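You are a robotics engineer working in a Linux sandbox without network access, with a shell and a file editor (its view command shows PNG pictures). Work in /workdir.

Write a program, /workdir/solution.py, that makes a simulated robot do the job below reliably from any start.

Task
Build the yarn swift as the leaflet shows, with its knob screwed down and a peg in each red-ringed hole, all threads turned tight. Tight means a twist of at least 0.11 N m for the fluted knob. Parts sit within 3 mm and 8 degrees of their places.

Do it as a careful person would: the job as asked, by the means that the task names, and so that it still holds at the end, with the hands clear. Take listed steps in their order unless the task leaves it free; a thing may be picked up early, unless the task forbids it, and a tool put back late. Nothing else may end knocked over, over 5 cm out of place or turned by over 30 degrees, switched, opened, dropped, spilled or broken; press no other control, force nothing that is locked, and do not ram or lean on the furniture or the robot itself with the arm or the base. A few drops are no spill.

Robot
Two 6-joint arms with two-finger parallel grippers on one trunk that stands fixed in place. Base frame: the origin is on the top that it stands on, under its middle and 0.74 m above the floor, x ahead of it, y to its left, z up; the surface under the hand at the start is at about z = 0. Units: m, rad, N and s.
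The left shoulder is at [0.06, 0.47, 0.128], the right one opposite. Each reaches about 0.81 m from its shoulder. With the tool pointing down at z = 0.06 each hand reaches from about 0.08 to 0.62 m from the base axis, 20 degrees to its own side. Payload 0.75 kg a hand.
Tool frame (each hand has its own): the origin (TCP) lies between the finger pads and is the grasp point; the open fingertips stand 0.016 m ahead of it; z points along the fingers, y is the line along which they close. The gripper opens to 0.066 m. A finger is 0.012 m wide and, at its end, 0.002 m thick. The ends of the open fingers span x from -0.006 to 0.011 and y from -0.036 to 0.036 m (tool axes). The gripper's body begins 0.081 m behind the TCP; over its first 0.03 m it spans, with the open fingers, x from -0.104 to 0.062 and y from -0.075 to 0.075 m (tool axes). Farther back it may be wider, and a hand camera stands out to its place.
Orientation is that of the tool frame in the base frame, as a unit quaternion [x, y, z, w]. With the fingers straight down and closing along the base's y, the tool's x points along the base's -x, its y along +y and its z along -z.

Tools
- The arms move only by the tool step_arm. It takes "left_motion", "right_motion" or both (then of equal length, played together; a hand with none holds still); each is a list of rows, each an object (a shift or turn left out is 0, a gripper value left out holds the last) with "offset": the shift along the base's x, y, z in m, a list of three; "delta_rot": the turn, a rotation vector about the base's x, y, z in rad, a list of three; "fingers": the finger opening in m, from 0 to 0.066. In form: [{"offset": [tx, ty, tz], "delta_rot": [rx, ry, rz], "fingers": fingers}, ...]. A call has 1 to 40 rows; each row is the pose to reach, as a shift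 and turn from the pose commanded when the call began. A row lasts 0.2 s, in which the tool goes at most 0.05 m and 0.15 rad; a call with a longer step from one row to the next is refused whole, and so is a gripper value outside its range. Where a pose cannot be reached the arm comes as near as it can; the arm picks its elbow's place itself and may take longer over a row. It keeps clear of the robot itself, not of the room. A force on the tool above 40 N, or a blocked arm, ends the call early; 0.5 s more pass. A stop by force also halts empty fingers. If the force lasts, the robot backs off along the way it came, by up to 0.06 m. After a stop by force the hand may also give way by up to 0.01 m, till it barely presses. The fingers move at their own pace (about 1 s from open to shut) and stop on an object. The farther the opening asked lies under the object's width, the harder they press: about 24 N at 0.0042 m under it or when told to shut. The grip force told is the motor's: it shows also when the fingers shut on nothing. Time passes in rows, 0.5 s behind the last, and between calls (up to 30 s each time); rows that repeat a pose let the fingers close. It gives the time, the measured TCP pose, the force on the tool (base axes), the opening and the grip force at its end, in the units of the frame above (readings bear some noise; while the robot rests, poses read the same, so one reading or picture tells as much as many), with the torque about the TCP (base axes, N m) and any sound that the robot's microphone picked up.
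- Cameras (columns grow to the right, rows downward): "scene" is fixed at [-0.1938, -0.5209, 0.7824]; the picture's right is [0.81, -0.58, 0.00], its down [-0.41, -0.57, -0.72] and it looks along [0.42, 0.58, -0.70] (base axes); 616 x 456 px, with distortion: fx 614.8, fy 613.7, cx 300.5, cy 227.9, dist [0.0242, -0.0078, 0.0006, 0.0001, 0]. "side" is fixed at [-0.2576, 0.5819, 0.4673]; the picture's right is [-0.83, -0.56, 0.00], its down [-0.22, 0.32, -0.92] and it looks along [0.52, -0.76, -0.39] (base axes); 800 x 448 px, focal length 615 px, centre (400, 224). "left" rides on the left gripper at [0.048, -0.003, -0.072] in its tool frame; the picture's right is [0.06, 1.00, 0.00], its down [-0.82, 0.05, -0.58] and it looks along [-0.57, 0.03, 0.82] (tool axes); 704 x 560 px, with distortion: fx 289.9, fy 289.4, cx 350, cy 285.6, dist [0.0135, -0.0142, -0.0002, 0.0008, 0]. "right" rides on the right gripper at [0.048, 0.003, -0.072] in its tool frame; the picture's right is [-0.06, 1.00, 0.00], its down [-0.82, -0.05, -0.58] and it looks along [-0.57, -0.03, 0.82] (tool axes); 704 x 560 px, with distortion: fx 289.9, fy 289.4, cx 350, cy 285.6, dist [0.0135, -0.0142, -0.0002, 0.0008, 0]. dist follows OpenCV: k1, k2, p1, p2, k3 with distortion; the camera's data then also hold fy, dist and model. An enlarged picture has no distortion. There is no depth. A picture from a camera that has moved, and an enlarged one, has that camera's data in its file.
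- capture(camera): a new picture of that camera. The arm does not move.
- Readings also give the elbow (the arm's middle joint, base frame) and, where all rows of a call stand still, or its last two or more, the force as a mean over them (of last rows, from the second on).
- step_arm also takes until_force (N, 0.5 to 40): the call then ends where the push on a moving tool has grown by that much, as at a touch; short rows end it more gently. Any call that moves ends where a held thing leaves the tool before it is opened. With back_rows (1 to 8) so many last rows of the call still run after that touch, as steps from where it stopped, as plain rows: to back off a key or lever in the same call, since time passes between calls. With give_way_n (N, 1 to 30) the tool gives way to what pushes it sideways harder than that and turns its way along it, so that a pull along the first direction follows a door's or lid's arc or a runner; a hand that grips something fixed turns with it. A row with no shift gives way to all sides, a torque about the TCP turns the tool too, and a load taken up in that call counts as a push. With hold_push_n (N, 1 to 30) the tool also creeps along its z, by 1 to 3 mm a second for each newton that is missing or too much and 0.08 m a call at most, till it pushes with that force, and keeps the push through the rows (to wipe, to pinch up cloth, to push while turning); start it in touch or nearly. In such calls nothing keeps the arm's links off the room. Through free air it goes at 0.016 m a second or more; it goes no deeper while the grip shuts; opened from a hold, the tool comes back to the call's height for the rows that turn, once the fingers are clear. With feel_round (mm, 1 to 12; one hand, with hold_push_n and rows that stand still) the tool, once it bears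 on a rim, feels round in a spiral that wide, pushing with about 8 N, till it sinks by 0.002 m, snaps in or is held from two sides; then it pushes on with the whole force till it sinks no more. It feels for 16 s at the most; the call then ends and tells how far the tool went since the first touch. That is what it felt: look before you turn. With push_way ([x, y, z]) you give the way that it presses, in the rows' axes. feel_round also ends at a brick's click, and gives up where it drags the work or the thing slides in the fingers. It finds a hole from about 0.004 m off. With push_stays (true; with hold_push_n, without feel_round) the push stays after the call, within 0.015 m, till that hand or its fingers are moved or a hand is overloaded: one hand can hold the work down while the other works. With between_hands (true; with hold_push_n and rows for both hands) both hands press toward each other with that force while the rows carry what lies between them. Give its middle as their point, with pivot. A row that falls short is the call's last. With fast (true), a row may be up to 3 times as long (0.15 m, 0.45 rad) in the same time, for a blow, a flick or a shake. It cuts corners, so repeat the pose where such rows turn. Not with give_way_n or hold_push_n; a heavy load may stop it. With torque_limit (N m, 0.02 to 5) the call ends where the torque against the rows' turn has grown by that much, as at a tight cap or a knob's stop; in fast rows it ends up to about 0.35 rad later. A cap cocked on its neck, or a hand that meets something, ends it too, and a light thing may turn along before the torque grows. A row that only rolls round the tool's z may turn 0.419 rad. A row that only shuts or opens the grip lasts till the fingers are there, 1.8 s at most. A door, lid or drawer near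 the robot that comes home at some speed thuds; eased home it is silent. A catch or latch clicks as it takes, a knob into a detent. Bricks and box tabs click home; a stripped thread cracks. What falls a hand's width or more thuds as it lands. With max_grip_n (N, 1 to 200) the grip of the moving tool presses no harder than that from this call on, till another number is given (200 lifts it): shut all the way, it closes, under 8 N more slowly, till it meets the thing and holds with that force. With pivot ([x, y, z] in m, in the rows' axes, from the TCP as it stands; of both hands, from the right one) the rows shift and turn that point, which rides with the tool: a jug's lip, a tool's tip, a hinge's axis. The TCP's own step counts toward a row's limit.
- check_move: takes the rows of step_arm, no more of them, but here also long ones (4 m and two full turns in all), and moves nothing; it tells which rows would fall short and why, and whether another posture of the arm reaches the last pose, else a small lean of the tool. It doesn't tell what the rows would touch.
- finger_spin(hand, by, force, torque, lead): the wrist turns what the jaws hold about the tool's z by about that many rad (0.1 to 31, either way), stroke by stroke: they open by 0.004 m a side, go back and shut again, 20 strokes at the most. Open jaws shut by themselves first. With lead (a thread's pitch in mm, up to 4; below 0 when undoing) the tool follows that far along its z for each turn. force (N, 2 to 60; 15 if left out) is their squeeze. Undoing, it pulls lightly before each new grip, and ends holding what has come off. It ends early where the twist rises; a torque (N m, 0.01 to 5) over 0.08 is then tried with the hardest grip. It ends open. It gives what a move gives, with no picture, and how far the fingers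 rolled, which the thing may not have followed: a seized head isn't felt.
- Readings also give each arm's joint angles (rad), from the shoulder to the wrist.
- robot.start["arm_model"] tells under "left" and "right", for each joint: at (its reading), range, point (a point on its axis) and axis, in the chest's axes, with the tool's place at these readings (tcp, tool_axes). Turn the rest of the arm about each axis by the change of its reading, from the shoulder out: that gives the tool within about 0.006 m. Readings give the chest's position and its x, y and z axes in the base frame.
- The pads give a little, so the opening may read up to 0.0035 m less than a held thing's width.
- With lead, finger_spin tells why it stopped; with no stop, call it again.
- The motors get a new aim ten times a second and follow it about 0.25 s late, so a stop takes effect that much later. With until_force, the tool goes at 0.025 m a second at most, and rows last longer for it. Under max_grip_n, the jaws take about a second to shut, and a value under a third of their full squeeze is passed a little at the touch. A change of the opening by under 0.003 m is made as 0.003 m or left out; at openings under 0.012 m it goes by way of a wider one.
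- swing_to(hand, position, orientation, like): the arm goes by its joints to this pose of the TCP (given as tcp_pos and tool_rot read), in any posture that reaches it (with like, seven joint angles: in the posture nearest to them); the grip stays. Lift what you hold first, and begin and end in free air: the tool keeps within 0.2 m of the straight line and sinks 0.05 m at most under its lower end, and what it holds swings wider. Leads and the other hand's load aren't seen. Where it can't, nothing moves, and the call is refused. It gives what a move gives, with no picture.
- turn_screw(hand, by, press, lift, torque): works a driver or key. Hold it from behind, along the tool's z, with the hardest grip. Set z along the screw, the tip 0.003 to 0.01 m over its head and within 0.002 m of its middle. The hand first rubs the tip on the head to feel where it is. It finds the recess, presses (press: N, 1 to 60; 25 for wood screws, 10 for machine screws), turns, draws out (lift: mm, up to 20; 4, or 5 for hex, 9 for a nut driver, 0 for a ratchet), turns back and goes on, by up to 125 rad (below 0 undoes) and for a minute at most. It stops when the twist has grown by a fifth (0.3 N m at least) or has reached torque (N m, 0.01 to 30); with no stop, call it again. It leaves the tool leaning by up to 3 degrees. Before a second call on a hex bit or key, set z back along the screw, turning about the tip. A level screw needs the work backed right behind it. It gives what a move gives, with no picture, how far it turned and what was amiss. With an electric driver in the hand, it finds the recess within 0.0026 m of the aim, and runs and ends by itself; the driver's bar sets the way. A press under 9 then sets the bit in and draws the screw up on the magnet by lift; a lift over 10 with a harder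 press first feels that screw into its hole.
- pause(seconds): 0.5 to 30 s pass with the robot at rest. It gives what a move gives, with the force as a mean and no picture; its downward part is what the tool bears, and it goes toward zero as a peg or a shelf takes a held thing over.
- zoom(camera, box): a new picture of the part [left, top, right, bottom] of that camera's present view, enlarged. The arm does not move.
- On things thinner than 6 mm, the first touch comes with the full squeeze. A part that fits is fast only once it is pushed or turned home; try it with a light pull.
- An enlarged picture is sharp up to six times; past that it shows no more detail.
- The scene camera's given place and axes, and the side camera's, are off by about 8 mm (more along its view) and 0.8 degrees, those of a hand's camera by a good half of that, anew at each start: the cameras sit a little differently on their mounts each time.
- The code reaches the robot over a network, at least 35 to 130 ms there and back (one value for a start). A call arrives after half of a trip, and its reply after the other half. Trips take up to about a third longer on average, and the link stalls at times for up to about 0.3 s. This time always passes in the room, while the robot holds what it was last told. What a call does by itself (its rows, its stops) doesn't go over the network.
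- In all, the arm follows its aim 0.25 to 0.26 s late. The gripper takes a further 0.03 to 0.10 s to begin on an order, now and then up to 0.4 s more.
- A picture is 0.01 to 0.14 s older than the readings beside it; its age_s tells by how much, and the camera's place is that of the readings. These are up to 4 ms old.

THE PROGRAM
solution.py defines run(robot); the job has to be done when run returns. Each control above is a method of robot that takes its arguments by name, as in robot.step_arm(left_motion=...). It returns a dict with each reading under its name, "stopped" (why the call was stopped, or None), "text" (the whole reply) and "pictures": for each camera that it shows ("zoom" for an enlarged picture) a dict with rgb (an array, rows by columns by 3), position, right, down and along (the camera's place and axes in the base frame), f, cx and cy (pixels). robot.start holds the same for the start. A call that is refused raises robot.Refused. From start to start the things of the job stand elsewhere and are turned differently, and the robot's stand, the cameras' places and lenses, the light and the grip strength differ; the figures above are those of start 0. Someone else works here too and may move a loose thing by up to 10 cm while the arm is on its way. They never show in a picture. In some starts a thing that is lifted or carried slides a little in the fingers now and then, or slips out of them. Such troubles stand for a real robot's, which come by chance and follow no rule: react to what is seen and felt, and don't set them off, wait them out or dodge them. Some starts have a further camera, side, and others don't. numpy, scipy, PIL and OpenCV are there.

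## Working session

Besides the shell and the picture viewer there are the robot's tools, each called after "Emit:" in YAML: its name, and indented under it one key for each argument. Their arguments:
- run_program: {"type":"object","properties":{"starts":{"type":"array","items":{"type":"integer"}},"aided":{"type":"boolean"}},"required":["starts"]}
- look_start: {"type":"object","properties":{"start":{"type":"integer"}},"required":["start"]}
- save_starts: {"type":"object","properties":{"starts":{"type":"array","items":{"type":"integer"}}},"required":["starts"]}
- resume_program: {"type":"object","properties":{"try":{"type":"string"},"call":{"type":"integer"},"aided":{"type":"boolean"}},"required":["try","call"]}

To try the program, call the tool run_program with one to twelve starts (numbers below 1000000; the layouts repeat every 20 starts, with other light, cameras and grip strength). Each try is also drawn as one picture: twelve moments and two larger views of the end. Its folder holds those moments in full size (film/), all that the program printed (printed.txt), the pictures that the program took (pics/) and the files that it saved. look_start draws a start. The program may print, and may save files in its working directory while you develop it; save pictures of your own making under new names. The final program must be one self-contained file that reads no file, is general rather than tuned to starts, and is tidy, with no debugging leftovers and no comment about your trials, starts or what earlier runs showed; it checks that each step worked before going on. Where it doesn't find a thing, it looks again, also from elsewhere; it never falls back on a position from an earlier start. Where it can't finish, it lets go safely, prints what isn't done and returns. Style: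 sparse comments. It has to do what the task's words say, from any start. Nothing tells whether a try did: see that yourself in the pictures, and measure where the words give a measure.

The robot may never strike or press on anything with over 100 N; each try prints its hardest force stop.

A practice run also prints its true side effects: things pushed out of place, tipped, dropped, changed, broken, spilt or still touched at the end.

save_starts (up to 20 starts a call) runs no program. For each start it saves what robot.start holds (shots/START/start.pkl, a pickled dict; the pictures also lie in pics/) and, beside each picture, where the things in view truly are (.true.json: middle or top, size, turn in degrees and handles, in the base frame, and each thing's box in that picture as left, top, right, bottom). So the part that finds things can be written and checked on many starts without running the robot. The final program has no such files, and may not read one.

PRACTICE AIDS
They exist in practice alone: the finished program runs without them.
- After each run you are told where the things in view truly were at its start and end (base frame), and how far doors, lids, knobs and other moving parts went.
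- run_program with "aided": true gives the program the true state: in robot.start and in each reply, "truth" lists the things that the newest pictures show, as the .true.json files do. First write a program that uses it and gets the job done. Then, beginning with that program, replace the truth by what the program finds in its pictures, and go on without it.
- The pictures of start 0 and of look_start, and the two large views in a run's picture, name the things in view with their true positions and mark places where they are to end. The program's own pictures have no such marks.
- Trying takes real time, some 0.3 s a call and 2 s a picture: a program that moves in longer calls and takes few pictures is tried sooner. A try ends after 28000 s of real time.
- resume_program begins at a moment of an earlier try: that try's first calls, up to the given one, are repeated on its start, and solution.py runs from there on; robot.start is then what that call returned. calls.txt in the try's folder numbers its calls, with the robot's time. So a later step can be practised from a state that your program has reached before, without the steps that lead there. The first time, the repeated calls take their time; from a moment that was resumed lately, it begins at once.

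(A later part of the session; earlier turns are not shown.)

View /tmp/scenes0.png

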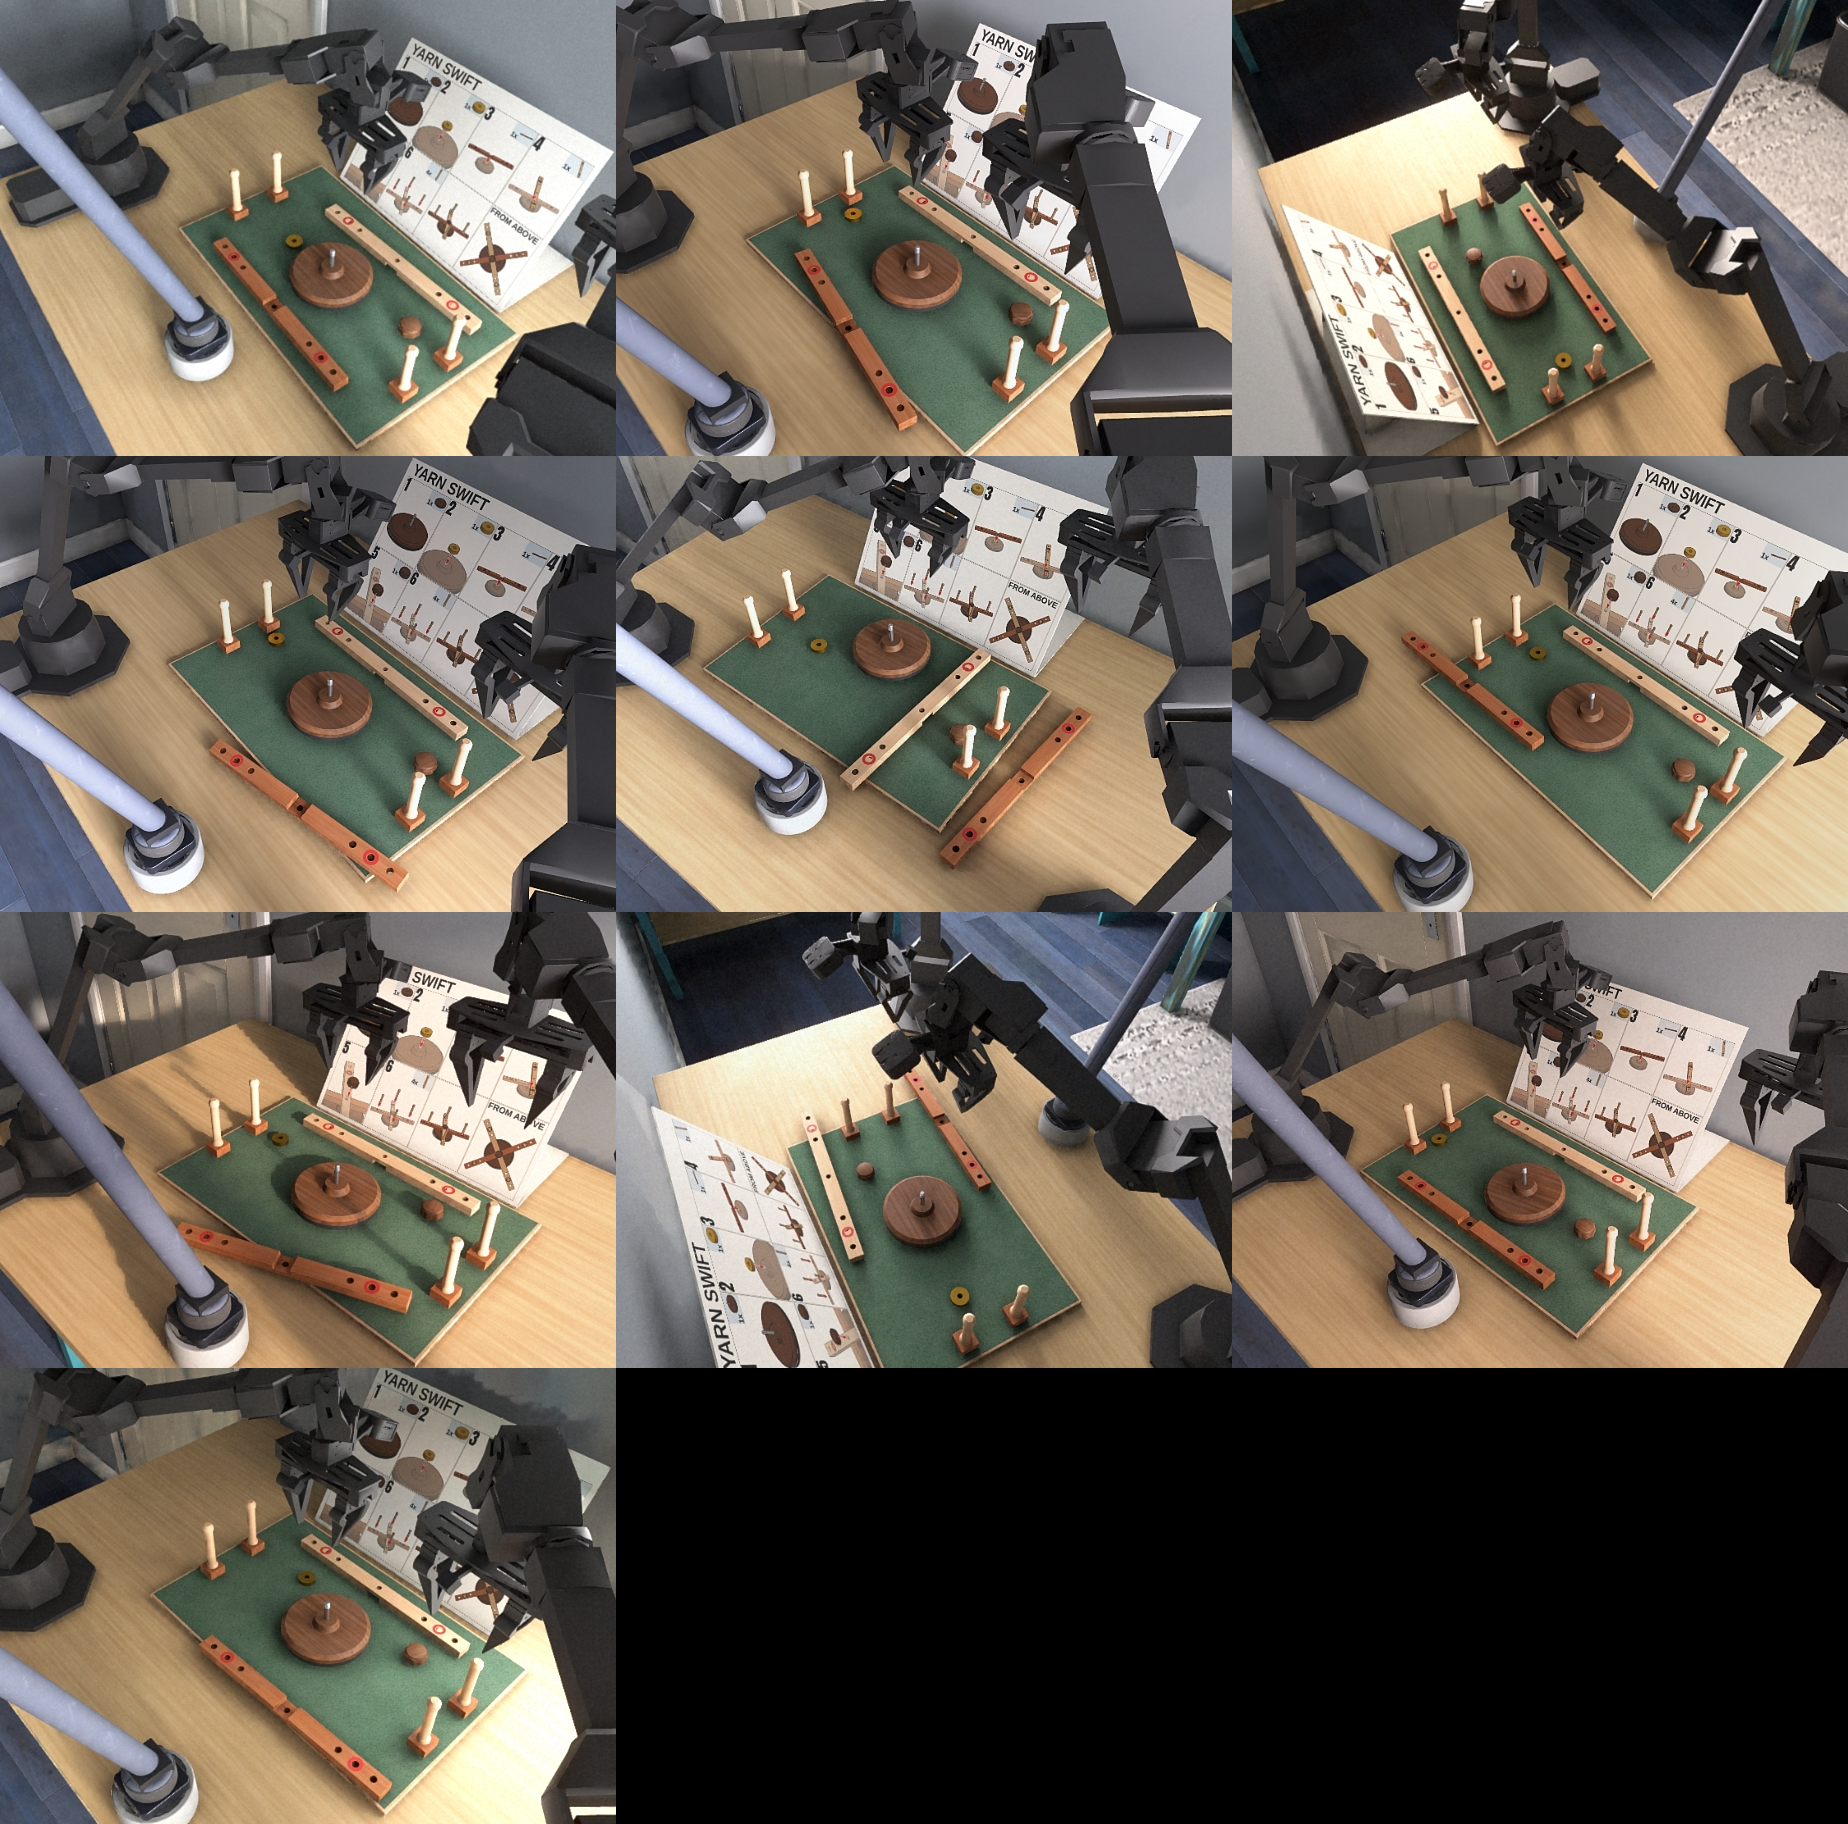

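View /tmp/scenes1.png

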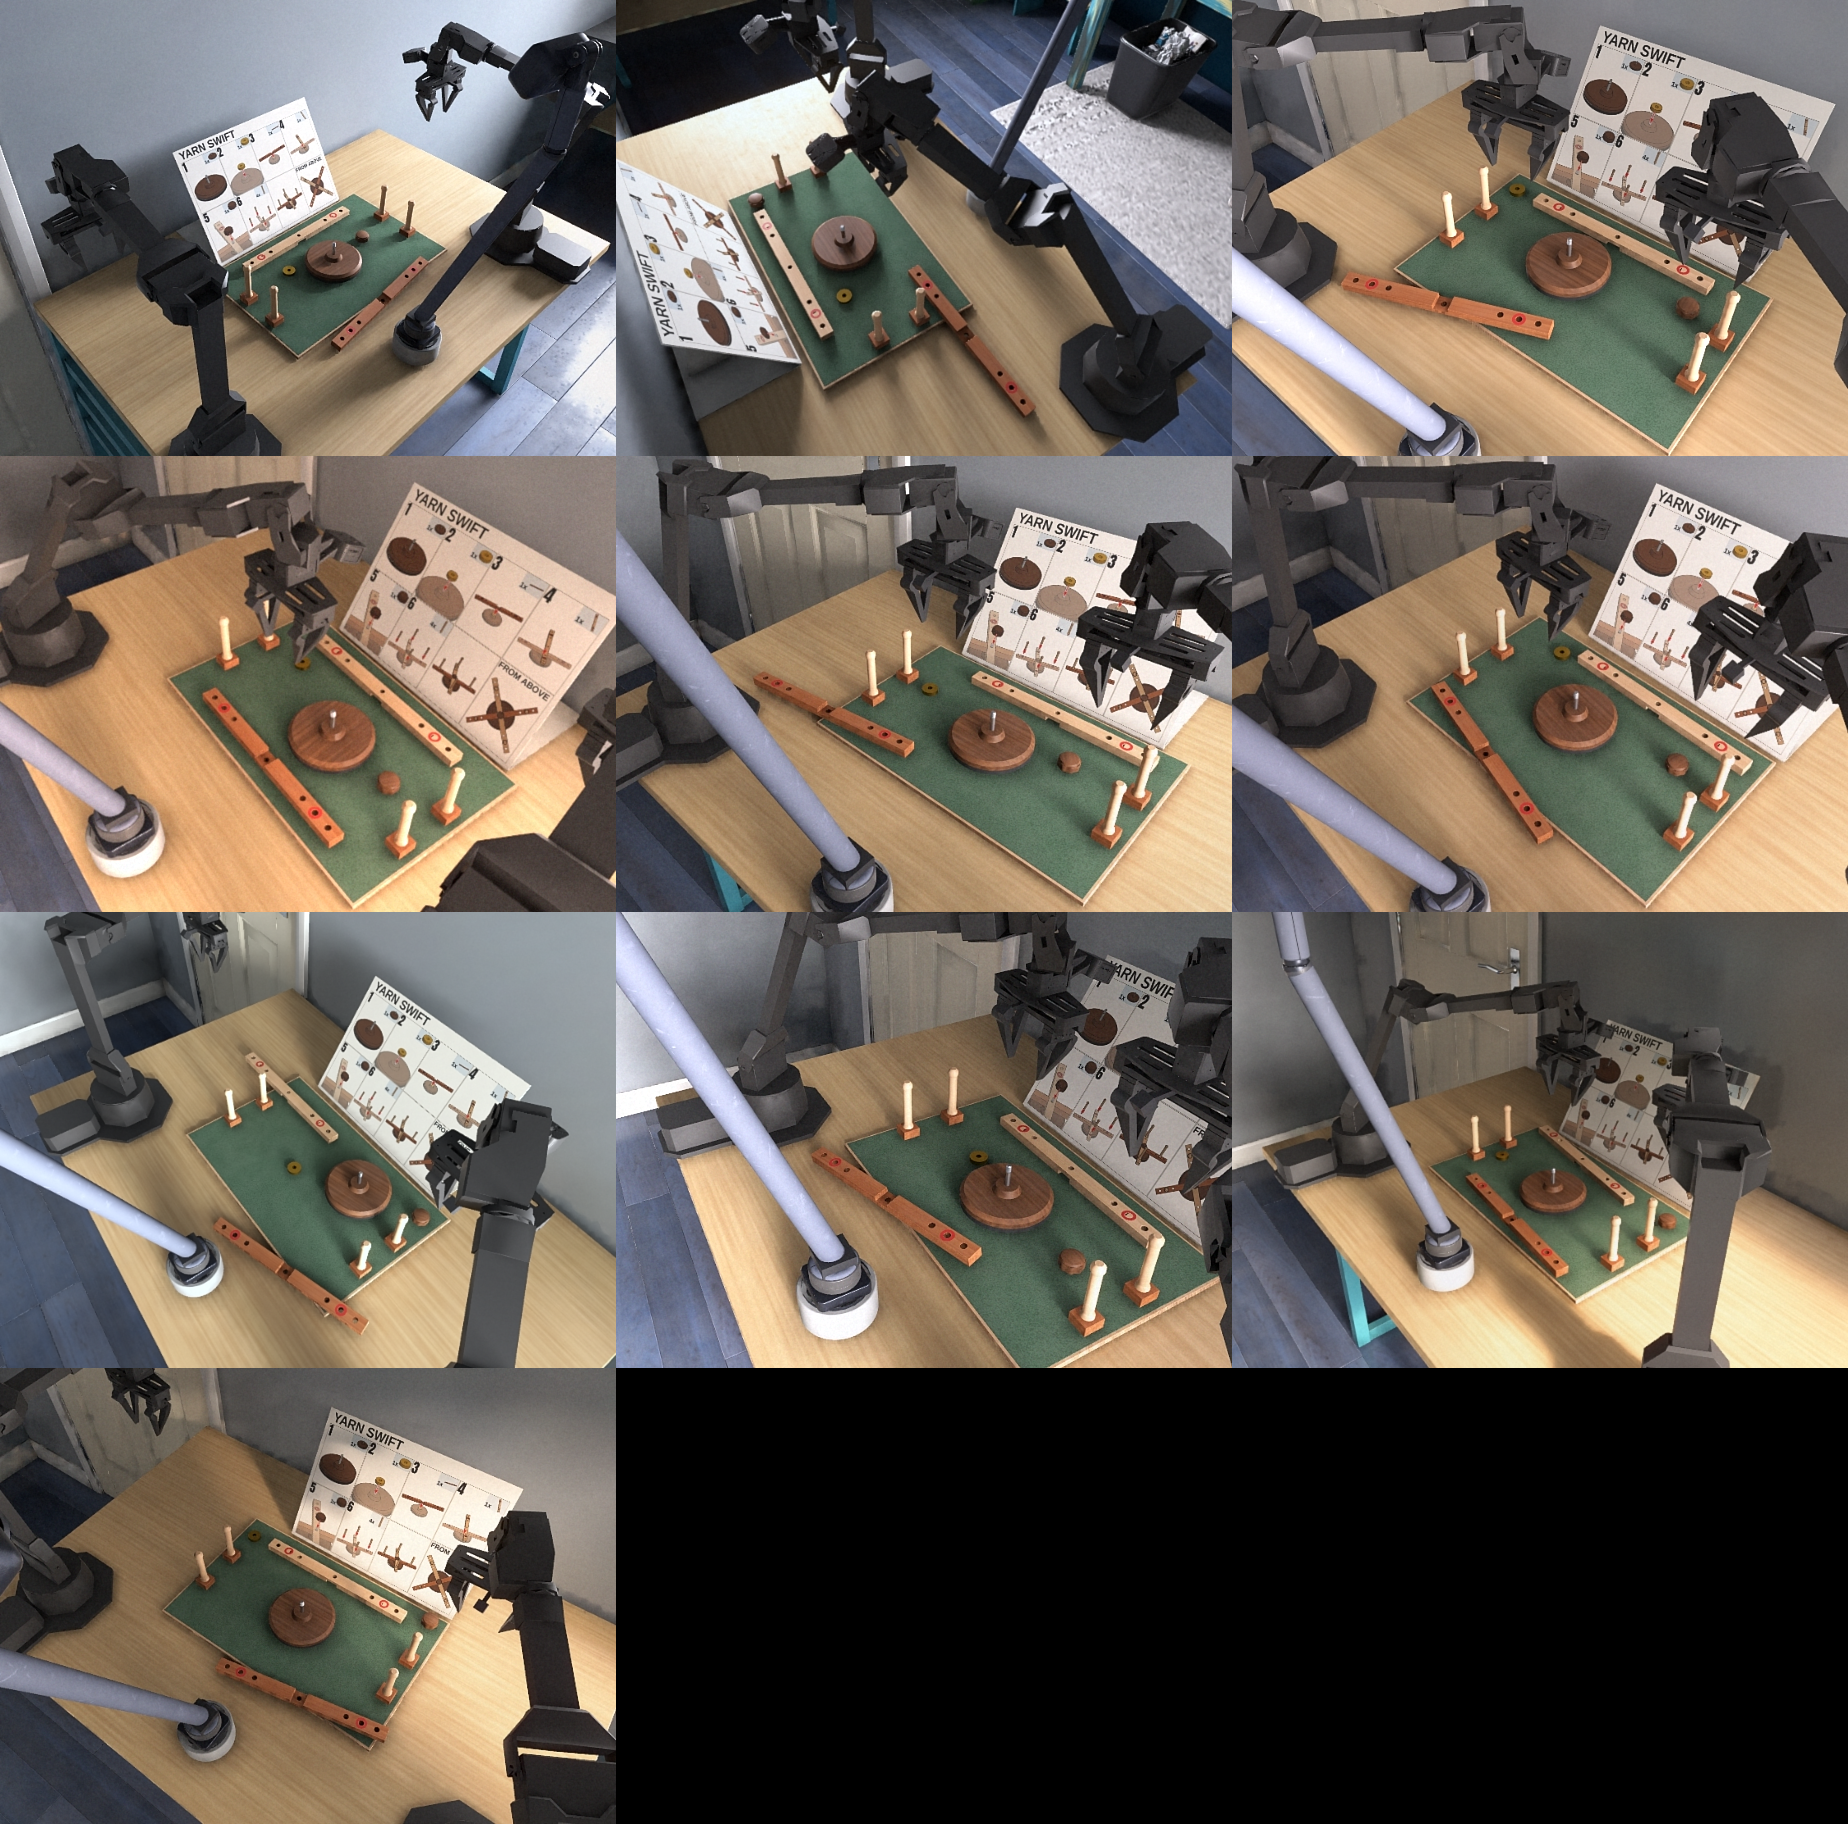

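```bash
cd /workdir; cat > solution.py <<'E'
import numpy as np, time
from PIL import Image
def run(robot):
    print([a for a in dir(robot) if not a.startswith('_')])
    r=robot.step_arm(left_motion=[{"offset":[0,0.04*i,0.005*i]} for i in range(1,10)])
    print(r['text']); print(list(r), list(r['pictures']))
    print(r.get('truth'))
    def z(c,b,n):
        r=robot.zoom(camera=c,box=b)
        p=r['pictures']['zoom']
        print(n,{k:(v if k!='rgb' else v.shape) for k,v in p.items()}, r['text'][:300], list(r))
        Image.fromarray(p['rgb']).save(n+'.png')
    z('scene',[340,30,616,320],'leaf')
    z('scene',[380,60,500,180],'leaf1')
    z('scene',[470,110,616,230],'leaf2')
    z('scene',[340,130,460,250],'leaf3')
    z('scene',[420,190,550,310],'leaf4')
    z('side',[270,230,400,340],'base')
    z('side',[140,280,260,430],'pegs')
    z('side',[340,180,470,290],'knob')
    z('side',[290,260,480,420],'brown')
    z('side',[190,215,370,335],'pale')
    r=robot.capture(camera='left'); print(r['text'],list(r),list(r['pictures']))
    r=robot.check_move(left_motion=[{"offset":[0.4,-0.5,0]}]); print(r['text'],list(r))
    r=robot.pause(seconds=0.5); print(r['text'],list(r),list(r['pictures']))
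E
```

```text
(no output)
```

Emit:
run_program:
  starts: [0]
  aided: true

```text
start 0: the program ran to its end; ended at 6 s after 14 calls; force stops 0; side effects: none; picture: runs/002_start0/film.png
truly, at the start (base frame, m): swift base middle [0.25, 0.0, 0.044], turned -90.0 degrees; thick bearing washer middle [0.247, 0.104, 0.013], turned 97.0 degrees; brown swift arm middle [0.135, 0.0, 0.017], turned -90.0 degrees; pale swift arm middle [0.36, -0.042, 0.017], turned 93.0 degrees; skein peg middle [0.295, -0.23, 0.063], turned -90.0 degrees; skein peg middle [0.295, 0.23, 0.063], turned -90.0 degrees; skein peg middle [0.205, -0.23, 0.063], turned -90.0 degrees; skein peg middle [0.205, 0.23, 0.063], turned -90.0 degrees; fluted knob middle [0.285, -0.157, 0.02], turned 104.0 degrees; green felt board middle [0.26, 0.0, 0.013], turned -90.0 degrees; swift leaflet middle [0.53, 0.0, 0.133], turned -90.0 degrees
truly, at the end (base frame, m): swift base middle [0.25, 0.0, 0.044], turned -90.0 degrees; thick bearing washer middle [0.247, 0.104, 0.013], turned 97.0 degrees; brown swift arm middle [0.135, 0.0, 0.017], turned -90.0 degrees; pale swift arm middle [0.36, -0.042, 0.017], turned 93.0 degrees; skein peg middle [0.295, -0.23, 0.063], turned -90.0 degrees; skein peg middle [0.295, 0.23, 0.063], turned -90.0 degrees; skein peg middle [0.205, -0.23, 0.063], turned -90.0 degrees; skein peg middle [0.205, 0.23, 0.063], turned -90.0 degrees; fluted knob middle [0.285, -0.157, 0.02], turned 104.0 degrees
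379.6, 'cy': 179.2, 'age_s': 0.029, 'rgb': (448, 800, 3)} 4.07 times; it has an f, cx and cy of its own ['stopped', 'text', '4.07 times; it has an f, cx and cy of its own', 'truth', 'pictures']
brown {'position': array([-0.2576,  0.5819,  0.4673]), 'right': array([-0.8276, -0.5613,  0.    ]), 'down': array([-0.2179,  0.3212, -0.9216]), 'along': array([ 0.5173, -0.7627, -0.3881]), 'f': 1723.2, 'cx': 442.0, 'cy': -100.8, 'age_s': 0.042, 'rgb': (448, 800, 3)} 2.80 times; it has an f, cx and cy of its own ['stopped', 'text', '2.80 times; it has an f, cx and cy of its own', 'truth', 'pictures']
pale {'position': array([-0.2576,  0.5819,  0.4673]), 'right': array([-0.8276, -0.5613,  0.    ]), 'down': array([-0.2179,  0.3212, -0.9216]), 'along': array([ 0.5173, -0.7627, -0.3881]), 'f': 2297.6, 'cx': 848.0, 'cy': 33.6, 'age_s': 0.025, 'rgb': (448, 800, 3)} 3.73 times; it has an f, cx and cy of its own ['stopped', 'text', '3.73 times; it has an f, cx and cy of its own', 'truth', 'pictures']
taken ['stopped', 'text', 'taken', 'truth', 'pictures'] ['left']
left hand would fall short: row 1 (row 1: the arm is stretched; short by 0.381 m and 0.0 rad; no clear posture reaches the last pose from here) ['stopped', 'text', 'left hand would fall short', 'truth', 'pictures']
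time: 6.1
left_tcp_pos: [0.2876, 0.3685, 0.2733]
left_tool_rot: [0.003, 1.0, 0.002, -0.005]
left_wrist_force: [1.7, -1.0, 1.0]
left_mean force: [1.51, -1.02, 0.88]
left_torque: [-0.03, -0.06, 0.0]
left_gripper_width: 0.0659
left_grip_force: 0.1
left_joint angles: [0.419, -0.344, 0.0, 1.773, 0.0, 1.726, 0.412]
left_elbow: [0.0191, 0.4881, 0.431]
right_tcp_pos: [0.3452, -0.3813, 0.2631]
right_tool_rot: [-0.002, 1.0, -0.003, -0.008]
right_wrist_force: [-0.2, 0.1, -0.1]
right_mean force: [-0.04, 0.08, 0.04]
right_torque: [0.01, 0.01, -0.01]
right_gripper_width: 0.0659
right_grip_force: 0.1
right_joint angles: [0.302, -0.185, 0.0, 1.658, 0.0, 1.684, 0.298]
right_elbow: [0.0629, -0.469, 0.4339]
chest position: [0.0001, -0.0002, 0.1281]
chest axes: [[1.0, 0.0, 0.0], [0.0, 1.0, 0.0], [0.0, 0.0, 1.0]] ['stopped', 'text', 'time', 'left_tcp_pos', 'left_tool_rot', 'left_wrist_force', 'left_mean force', 'left_torque', 'left_gripper_width', 'left_grip_force', 'left_joint angles', 'left_elbow', 'right_tcp_pos', 'right_tool_rot', 'right_wrist_force', 'right_mean force', 'right_torque', 'right_gripper_width', 'right_grip_force', 'right_joint angles', 'right_elbow', 'chest position', 'chest axes', 'truth', 'pictures'] []
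```

```bash
cd /workdir; ls -R runs | head -80; head -c 5000 runs/002_start0/printed.txt; cat runs/002_start0/calls.txt
```

```text
runs:
002_start0

runs/002_start0:
base.png
brown.png
calls.txt
film
film.png
knob.png
leaf.png
leaf1.png
leaf2.png
leaf3.png
leaf4.png
pale.png
pegs.png
pics
printed.txt
solution.py

runs/002_start0/film:
00_0s.png
01_0s.png
02_0s.png
03_5s.png
04_5s.png
05_5s.png
06_5s.png
07_5s.png
08_5s.png
09_6s.png
10_6s.png
11_6s.png

runs/002_start0/pics:
000_left.json
000_left.png
000_right.json
000_right.png
000_scene.json
000_scene.png
000_side.json
000_side.png
002_zoom.json
002_zoom.png
003_zoom.json
003_zoom.png
004_zoom.json
004_zoom.png
005_zoom.json
005_zoom.png
006_zoom.json
006_zoom.png
007_zoom.json
007_zoom.png
008_zoom.json
008_zoom.png
009_zoom.json
009_zoom.png
010_zoom.json
010_zoom.png
011_zoom.json
011_zoom.png
012_left.json
012_left.png
['Refused', 'start']
time: 2.4
left_tcp_pos: [0.2885, 0.3681, 0.2737]
left_tool_rot: [0.003, 1.0, 0.002, -0.004]
left_wrist_force: [1.0, -1.3, 1.2]
left_torque: [-0.04, -0.06, -0.01]
left_gripper_width: 0.0659
left_grip_force: 0.2
left_joint angles: [0.421, -0.342, 0.0, 1.77, 0.0, 1.724, 0.414]
left_elbow: [0.0191, 0.4881, 0.431]
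right_tcp_pos: [0.3452, -0.3813, 0.2631]
right_tool_rot: [-0.002, 1.0, -0.003, -0.008]
right_wrist_force: [-0.3, 0.4, 0.6]
right_torque: [-0.06, 0.03, 0.03]
right_gripper_width: 0.0659
right_grip_force: 0.1
right_joint angles: [0.302, -0.185, 0.0, 1.658, 0.0, 1.684, 0.298]
right_elbow: [0.0629, -0.469, 0.4339]
left joints allow a turn about the tool's z of: [3.316, -2.618]
chest position: [0.0001, -0.0002, 0.1281]
chest axes: [[1.0, 0.0, 0.0], [0.0, 1.0, 0.0], [0.0, 0.0, 1.0]]
['stopped', 'text', 'time', 'left_tcp_pos', 'left_tool_rot', 'left_wrist_force', 'left_torque', 'left_gripper_width', 'left_grip_force', 'left_joint angles', 'left_elbow', 'right_tcp_pos', 'right_tool_rot', 'right_wrist_force', 'right_torque', 'right_gripper_width', 'right_grip_force', 'right_joint angles', 'right_elbow', "left joints allow a turn about the tool's z of", 'chest position', 'chest axes', 'truth', 'pictures'] []
[{'name': 'swift base', 'centre': [0.25, 0.0, 0.044], 'size': [0.14, 0.14, 0.07], 'yaw': -90.0, 'tilt': 0, 'foot_top_z': [0.009, 0.079]}, {'name': 'thick bearing washer', 'centre': [0.247, 0.104, 0.013], 'size': [0.03, 0.03, 0.008], 'yaw': 97.0, 'tilt': 0, 'foot_top_z': [0.009, 0.017]}, {'name': 'brown swift arm', 'centre': [0.135, 0.0, 0.017], 'size': [0.35, 0.026, 0.016], 'yaw': -90.0, 'tilt': 0, 'foot_top_z': [0.009, 0.025]}, {'name': 'pale swift arm', 'centre': [0.36, -0.042, 0.017], 'size': [0.35, 0.026, 0.016], 'yaw': 93.0, 'tilt': 0, 'foot_top_z': [0.009, 0.025]}, {'name': 'skein peg', 'centre': [0.295, -0.23, 0.063], 'size': [0.019, 0.019, 0.104], 'yaw': -90.0, 'tilt': 0, 'foot_top_z': [0.011, 0.115]}, {'name': 'skein peg', 'centre': [0.295, 0.23, 0.063], 'size': [0.019, 0.019, 0.104], 'yaw': -90.0, 'tilt': 0, 'foot_top_z': [0.011, 0.115]}, {'name': 'skein peg', 'centre':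 [0.205, -0.23, 0.063], 'size': [0.019, 0.019, 0.104], 'yaw': -90.0, 'tilt': 0, 'foot_top_z': [0.011, 0.115]}, {'name': 'skein peg', 'centre': [0.205, 0.23, 0.063], 'size': [0.019, 0.019, 0.104], 'yaw': -90.0, 'tilt': 0, 'foot_top_z': [0.011, 0.115]}, {'name': 'fluted knob', 'centre': [0.285, -0.157, 0.02], 'size': [0.036, 0.036, 0.021], 'yaw': 104.0, 'tilt': 0, 'foot_top_z': [0.009, 0.03]}]
leaf {'position': array([-0.1938, -0.5209,  0.7824]), 'right': array([ 0.8134, -0.5817,  0.    ]), 'down': array([-0.4062, -0.5681, -0.7157]), 'along': array([ 0.4163,  0.5822, -0.6984]), 'f': 965.5, 'cx': 121.7, 'cy': 310.7, 'age_s': 0.042, 'rgb': (456, 616, 3)} 1.57 times; it has an f, cx and cy of its own ['stopped', 'text', '1.57 times; it has an f, cx and cy of its own', 'truth', 'pictures']
leaf1 {'position': array([-0.1938, -0.5209,  0.7824]), 'right': array([ 0.8134, -0.5817,  0.    ]), 'down': array([-0.4062, -0.5681, -0.7157]), 'along': array([ 0.4163,  0.5822, -0.6984]), 'f': 2334.8, 'cx': -220.5, 'cy': 637.6, 'age_s': 0.019, 'rgb': (456, 616, 3)} 3.80 times; it has an f, cx and cy of its own ['stopped', 'text', '3.80 times; it has an f, cx and cy of its own', 'truth', 'pictures']
leaf2 {'position': array([-0.1938, -0.5209,  0.7824]), 'right': array([ 0.8134, -0.5817,  0.    ]), 'down': array([-0.4062, -0.5681, -0.7157]), 'along': array([ 0.4163,  0.5822, -0.6984]), 'f': 2336.4, 'cx': -579.9, 'cy': 447.7, 'age_s': 0.035, 'rgb': (456, 616, 3)} 3.80 times; it has an f, cx and cy of its own ['stopped', 'text', '3.80 times; it has an f, cx and cy of its own', 'truth', 'pictures']
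leaf3 {'position': array([-0.1938, -0.5209,  0.7824]), 'right': array([ 0.8134, -0.5817,  0.    ]), 'down': array([-0.4062, -0.5681, -0.7157]), 'along': array([ 0.4163,  0.5822, -0.6984]), 'f': 2331.6, 'cx': -68.9, 'cy': 371.6, 'age_s': 0.018, 'rgb': (456, 616, 3)} 3.79 times; it has an f, cx and cy of its own ['stopped', 'text', '3.79 times; it has an f, cx and cy of its own', 'truth', 'pictures']
leaf4 {'position': array([-0.1938, -0.5209,  0.7824]), 'right': array([ 0.8134, -0.5817,  0.    ]), 'down': array([-0.4062, -0.5681, -0.7157]), 'along': array([ 0.4163,  0.5822, -0.6984]), 'f': 2333.2, 'cx': -390.1, 'cy': 143.9, 'age_s': 0.038, 'rgb': (456, 616, 3)} 3.80 times; it has an f, cx and cy of its own ['stopped', 'text', '3.80 times; it has an f, cx and cy of its own', 'truth', 'pictures']
base {'position': array([-0.2576,  0.5819,  0.4673]), 'right': array([-0.8276, -0.5613,  0.    ]), 'down': array([-0.2179,  0.3212, -0.9216]), 'along': array([ 0.5173, -0.7627, -0.3881]), 'f': 2506.5, 'cx': 664.7, 'cy': -24.4, 'age_s': 0.043, 'rgb': (448, 800, 3)} 4.07 times; it has an f, cx and cy of its own ['stopped', 'text', '4.07 times; it has an f, cx and cy of its own', 'truth', 'pictures']
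pegs {'position': array([-0.2576,  0.5819,  0.4673]), 'ri1 2.4 s step_arm
2 2.5 s zoom
3 2.7 s zoom
4 2.9 s zoom
5 3.2 s zoom
6 3.4 s zoom
7 3.6 s zoom
8 3.9 s zoom
9 4.2 s zoom
10 4.4 s zoom
11 4.7 s zoom
12 4.9 s capture
13 5.0 s check_move
14 6.1 s pause
```

```bash
cd /workdir; cat > mont.py <<'E'
import sys
from PIL import Image, ImageDraw
def mont(out,files,cols=2,scale=1.0):
    ims=[Image.open(f).convert('RGB') for f in files]
    w=int(max(i.width for i in ims)*scale);h=int(max(i.height for i in ims)*scale)
    rows=(len(ims)+cols-1)//cols
    W=Image.new('RGB',(w*cols,h*rows))
    for k,i in enumerate(ims):
        i=i.resize((int(i.width*scale),int(i.height*scale)),Image.LANCZOS)
        ImageDraw.Draw(i).text((3,3),'/'.join(files[k].split('/')[-3:]),fill=(255,0,255))
        W.paste(i,((k%cols)*w,(k//cols)*h))
    W.save(out)
if __name__=='__main__':
    mont(sys.argv[1],sys.argv[4:],int(sys.argv[2]),float(sys.argv[3]))
E
cd runs/002_start0; python3 ../../mont.py /tmp/m1.png 2 1 leaf1.png leaf2.png leaf3.png leaf4.png;  python3 ../../mont.py /tmp/m2.png 2 1 base.png pegs.png knob.png brown.png pale.png leaf.png
```

```text
(no output)
```

View /tmp/m1.png

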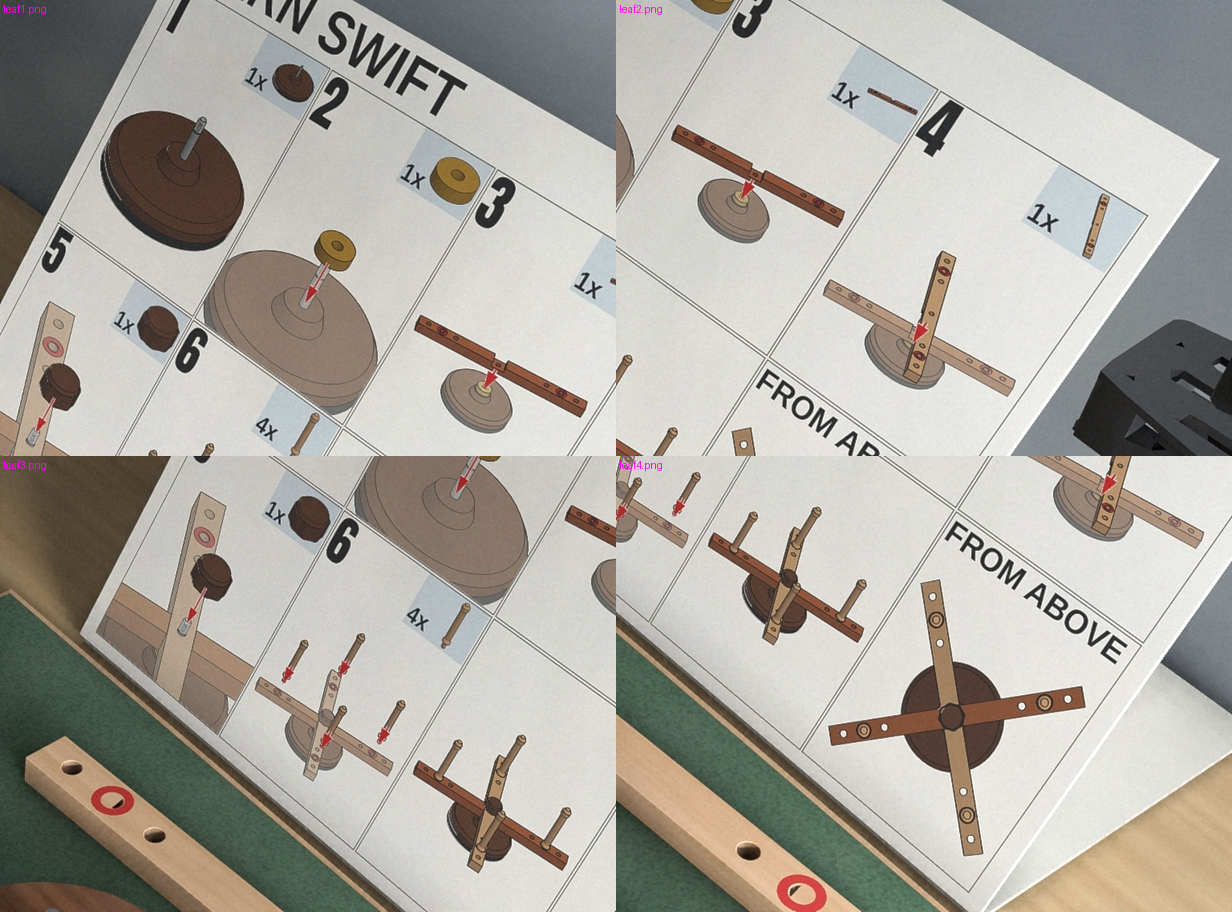

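View /tmp/m2.png

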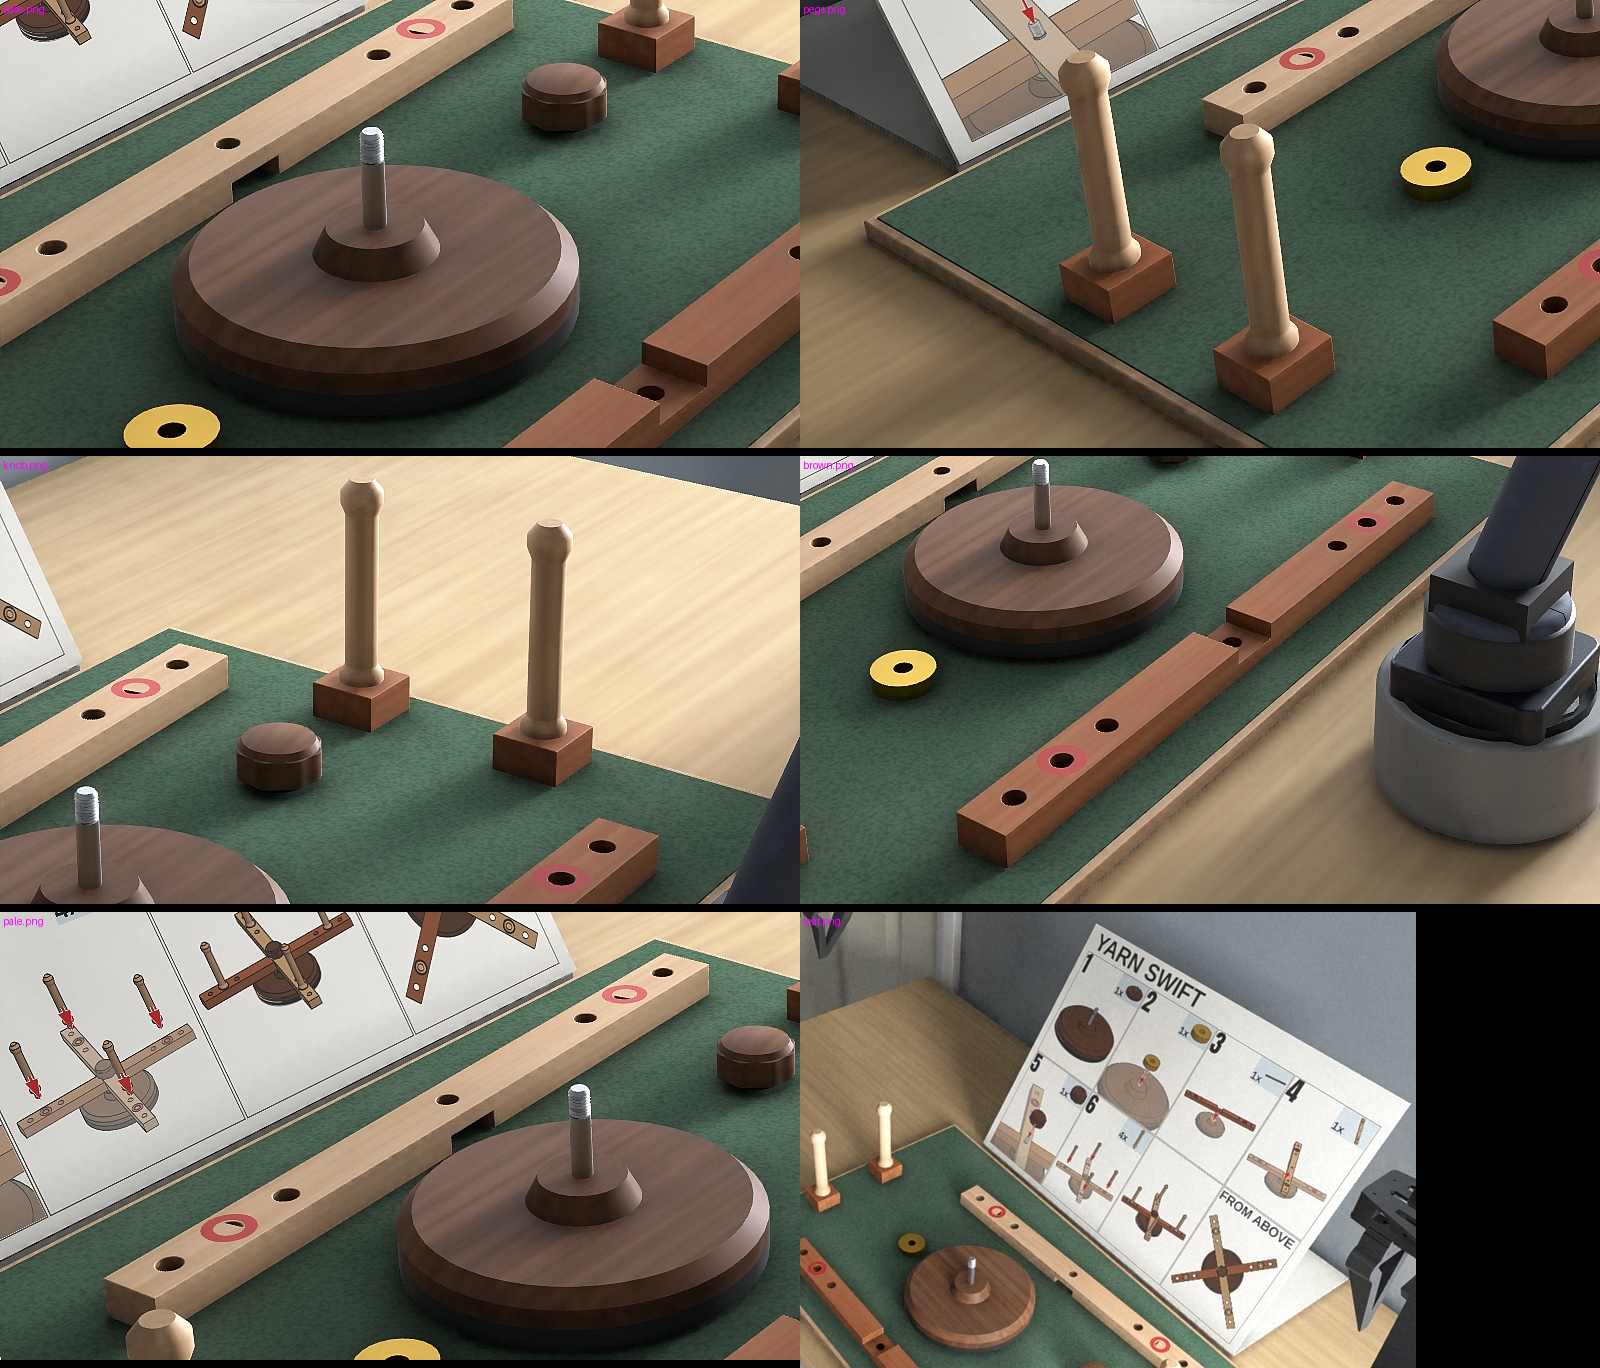

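```bash
cd /workdir; cat > solution.py <<'E'
import numpy as np, time
from PIL import Image
def run(robot):
    def z(c,b,n):
        r=robot.zoom(camera=c,box=b)
        p=r['pictures']['zoom']
        print(n,{k:(v if k!='rgb' else v.shape) for k,v in p.items()}, r['text'][:300])
        Image.fromarray(p['rgb']).save(n+'.png')
    z('left',[330,280,430,400],'l6')
    z('left',[400,270,520,400],'l5')
    z('left',[360,170,480,260],'ring')
    z('left',[270,40,390,140],'spindle')
    z('left',[80,80,200,170],'knob')
    z('left',[410,40,530,140],'washer')
    r=robot.step_arm(left_motion=[{"offset":[0.01*i,0.006*i,-0.012*i]} for i in range(1,8)])
    r=robot.capture(camera='left')
    z('left',[270,230,450,380],'l6b')
    z('left',[400,230,580,380],'l5b')
    z('left',[350,60,470,200],'ringb')
E
```

```text
(no output)
```

Emit:
run_program:
  starts: [0]
  aided: true

```text
start 0: the program ran to its end; ended at 5 s after 11 calls; force stops 0; side effects: none; picture: runs/003_start0/film.png
truly, at the start (base frame, m): swift base middle [0.25, 0.0, 0.044], turned -90.0 degrees; thick bearing washer middle [0.247, 0.104, 0.013], turned 97.0 degrees; brown swift arm middle [0.135, 0.0, 0.017], turned -90.0 degrees; pale swift arm middle [0.36, -0.042, 0.017], turned 93.0 degrees; skein peg middle [0.295, -0.23, 0.063], turned -90.0 degrees; skein peg middle [0.295, 0.23, 0.063], turned -90.0 degrees; skein peg middle [0.205, -0.23, 0.063], turned -90.0 degrees; skein peg middle [0.205, 0.23, 0.063], turned -90.0 degrees; fluted knob middle [0.285, -0.157, 0.02], turned 104.0 degrees; green felt board middle [0.26, 0.0, 0.013], turned -90.0 degrees; swift leaflet middle [0.53, 0.0, 0.133], turned -90.0 degrees
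truly, at the end (base frame, m): swift base middle [0.25, 0.0, 0.044], turned -90.0 degrees; thick bearing washer middle [0.247, 0.104, 0.013], turned 97.0 degrees; brown swift arm middle [0.135, 0.0, 0.017], turned -90.0 degrees; pale swift arm middle [0.36, -0.042, 0.017], turned 93.0 degrees; skein peg middle [0.295, -0.23, 0.063], turned -90.0 degrees; skein peg middle [0.295, 0.23, 0.063], turned -90.0 degrees; skein peg middle [0.205, -0.23, 0.063], turned -90.0 degrees; skein peg middle [0.205, 0.23, 0.063], turned -90.0 degrees; fluted knob middle [0.285, -0.157, 0.02], turned 104.0 degrees; green felt board middle [0.26, 0.0, 0.013], turned -90.0 degrees; swift leaflet middle [0.53, 0.0, 0.133], turned -90.0 degrees
, 3)} 4.69 times; it has an f, cx and cy of its own
l5 {'position': array([0.2395, 0.0062, 0.2961]), 'right': array([-0.052 ,  0.9985,  0.0223]), 'down': array([0.8227, 0.0301, 0.5677]), 'along': array([ 0.566 ,  0.0478, -0.823 ]), 'f': 1256.4, 'cx': -122.9, 'cy': 67.4, 'age_s': 0.036, 'rgb': (563, 704, 3)} 4.33 times; it has an f, cx and cy of its own
ring {'position': array([0.2394, 0.0064, 0.2959]), 'right': array([-0.0521,  0.9983,  0.0227]), 'down': array([0.8226, 0.03  , 0.5679]), 'along': array([ 0.5662,  0.0482, -0.8229]), 'f': 1705.3, 'cx': -58.4, 'cy': 696.5, 'age_s': 0.036, 'rgb': (563, 704, 3)} 5.88 times; it has an f, cx and cy of its own
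spindle {'position': array([0.2394, 0.0063, 0.2959]), 'right': array([-0.0521,  0.9983,  0.0227]), 'down': array([0.8226, 0.0299, 0.5679]), 'along': array([ 0.5662,  0.0482, -0.8229]), 'f': 1630.8, 'cx': 464.9, 'cy': 1381.3, 'age_s': 0.022, 'rgb': (563, 704, 3)} 5.63 times; it has an f, cx and cy of its own
knob {'position': array([0.2394, 0.0063, 0.2959]), 'right': array([-0.052 ,  0.9983,  0.0228]), 'down': array([0.8226, 0.0299, 0.5679]), 'along': array([ 0.5662,  0.0483, -0.8229]), 'f': 1653.8, 'cx': 1557.9, 'cy': 1204.5, 'age_s': 0.022, 'rgb': (563, 704, 3)} 5.70 times; it has an f, cx and cy of its own
washer {'position': array([0.2394, 0.0063, 0.2959]), 'right': array([-0.052 ,  0.9983,  0.0228]), 'down': array([0.8226, 0.0299, 0.5679]), 'along': array([ 0.5662,  0.0483, -0.8229]), 'f': 1616.5, 'cx': -316.2, 'cy': 1373.1, 'age_s': 0.042, 'rgb': (563, 704, 3)} 5.58 times; it has an f, cx and cy of its own
l6b {'position': array([0.309 , 0.0477, 0.2054]), 'right': array([-0.0544,  0.998 ,  0.0321]), 'down': array([0.8291, 0.0272, 0.5586]), 'along': array([ 0.5566,  0.0571, -0.8288]), 'f': 1087.5, 'cx': 314.7, 'cy': 208.8, 'age_s': 0.033, 'rgb': (563, 704, 3)} 3.75 times; it has an f, cx and cy of its own
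l5b {'position': array([0.309 , 0.0477, 0.2055]), 'right': array([-0.0544,  0.998 ,  0.032 ]), 'down': array([0.829 , 0.0273, 0.5586]), 'along': array([ 0.5566,  0.057 , -0.8288]), 'f': 1088.2, 'cx': -171.8, 'cy': 208.5, 'age_s': 0.032, 'rgb': (563, 704, 3)} 3.75 times; it has an f, cx and cy of its own
ringb {'position': array([0.309 , 0.0478, 0.2055]), 'right': array([-0.0544,  0.998 ,  0.032 ]), 'down': array([0.829 , 0.0273, 0.5586]), 'along': array([ 0.5566,  0.057 , -0.8288]), 'f': 1167.4, 'cx': 111.7, 'cy': 907.1, 'age_s': 0.019, 'rgb': (563, 704, 3)} 4.03 times; it has an f, cx and cy of its own
```

```bash
cd /workdir/runs/003_start0; python3 ../../mont.py /tmp/m1.png 3 0.8 l6.png l5.png ring.png spindle.png knob.png washer.png l6b.png l5b.png ringb.png
```

```text
(no output)
```

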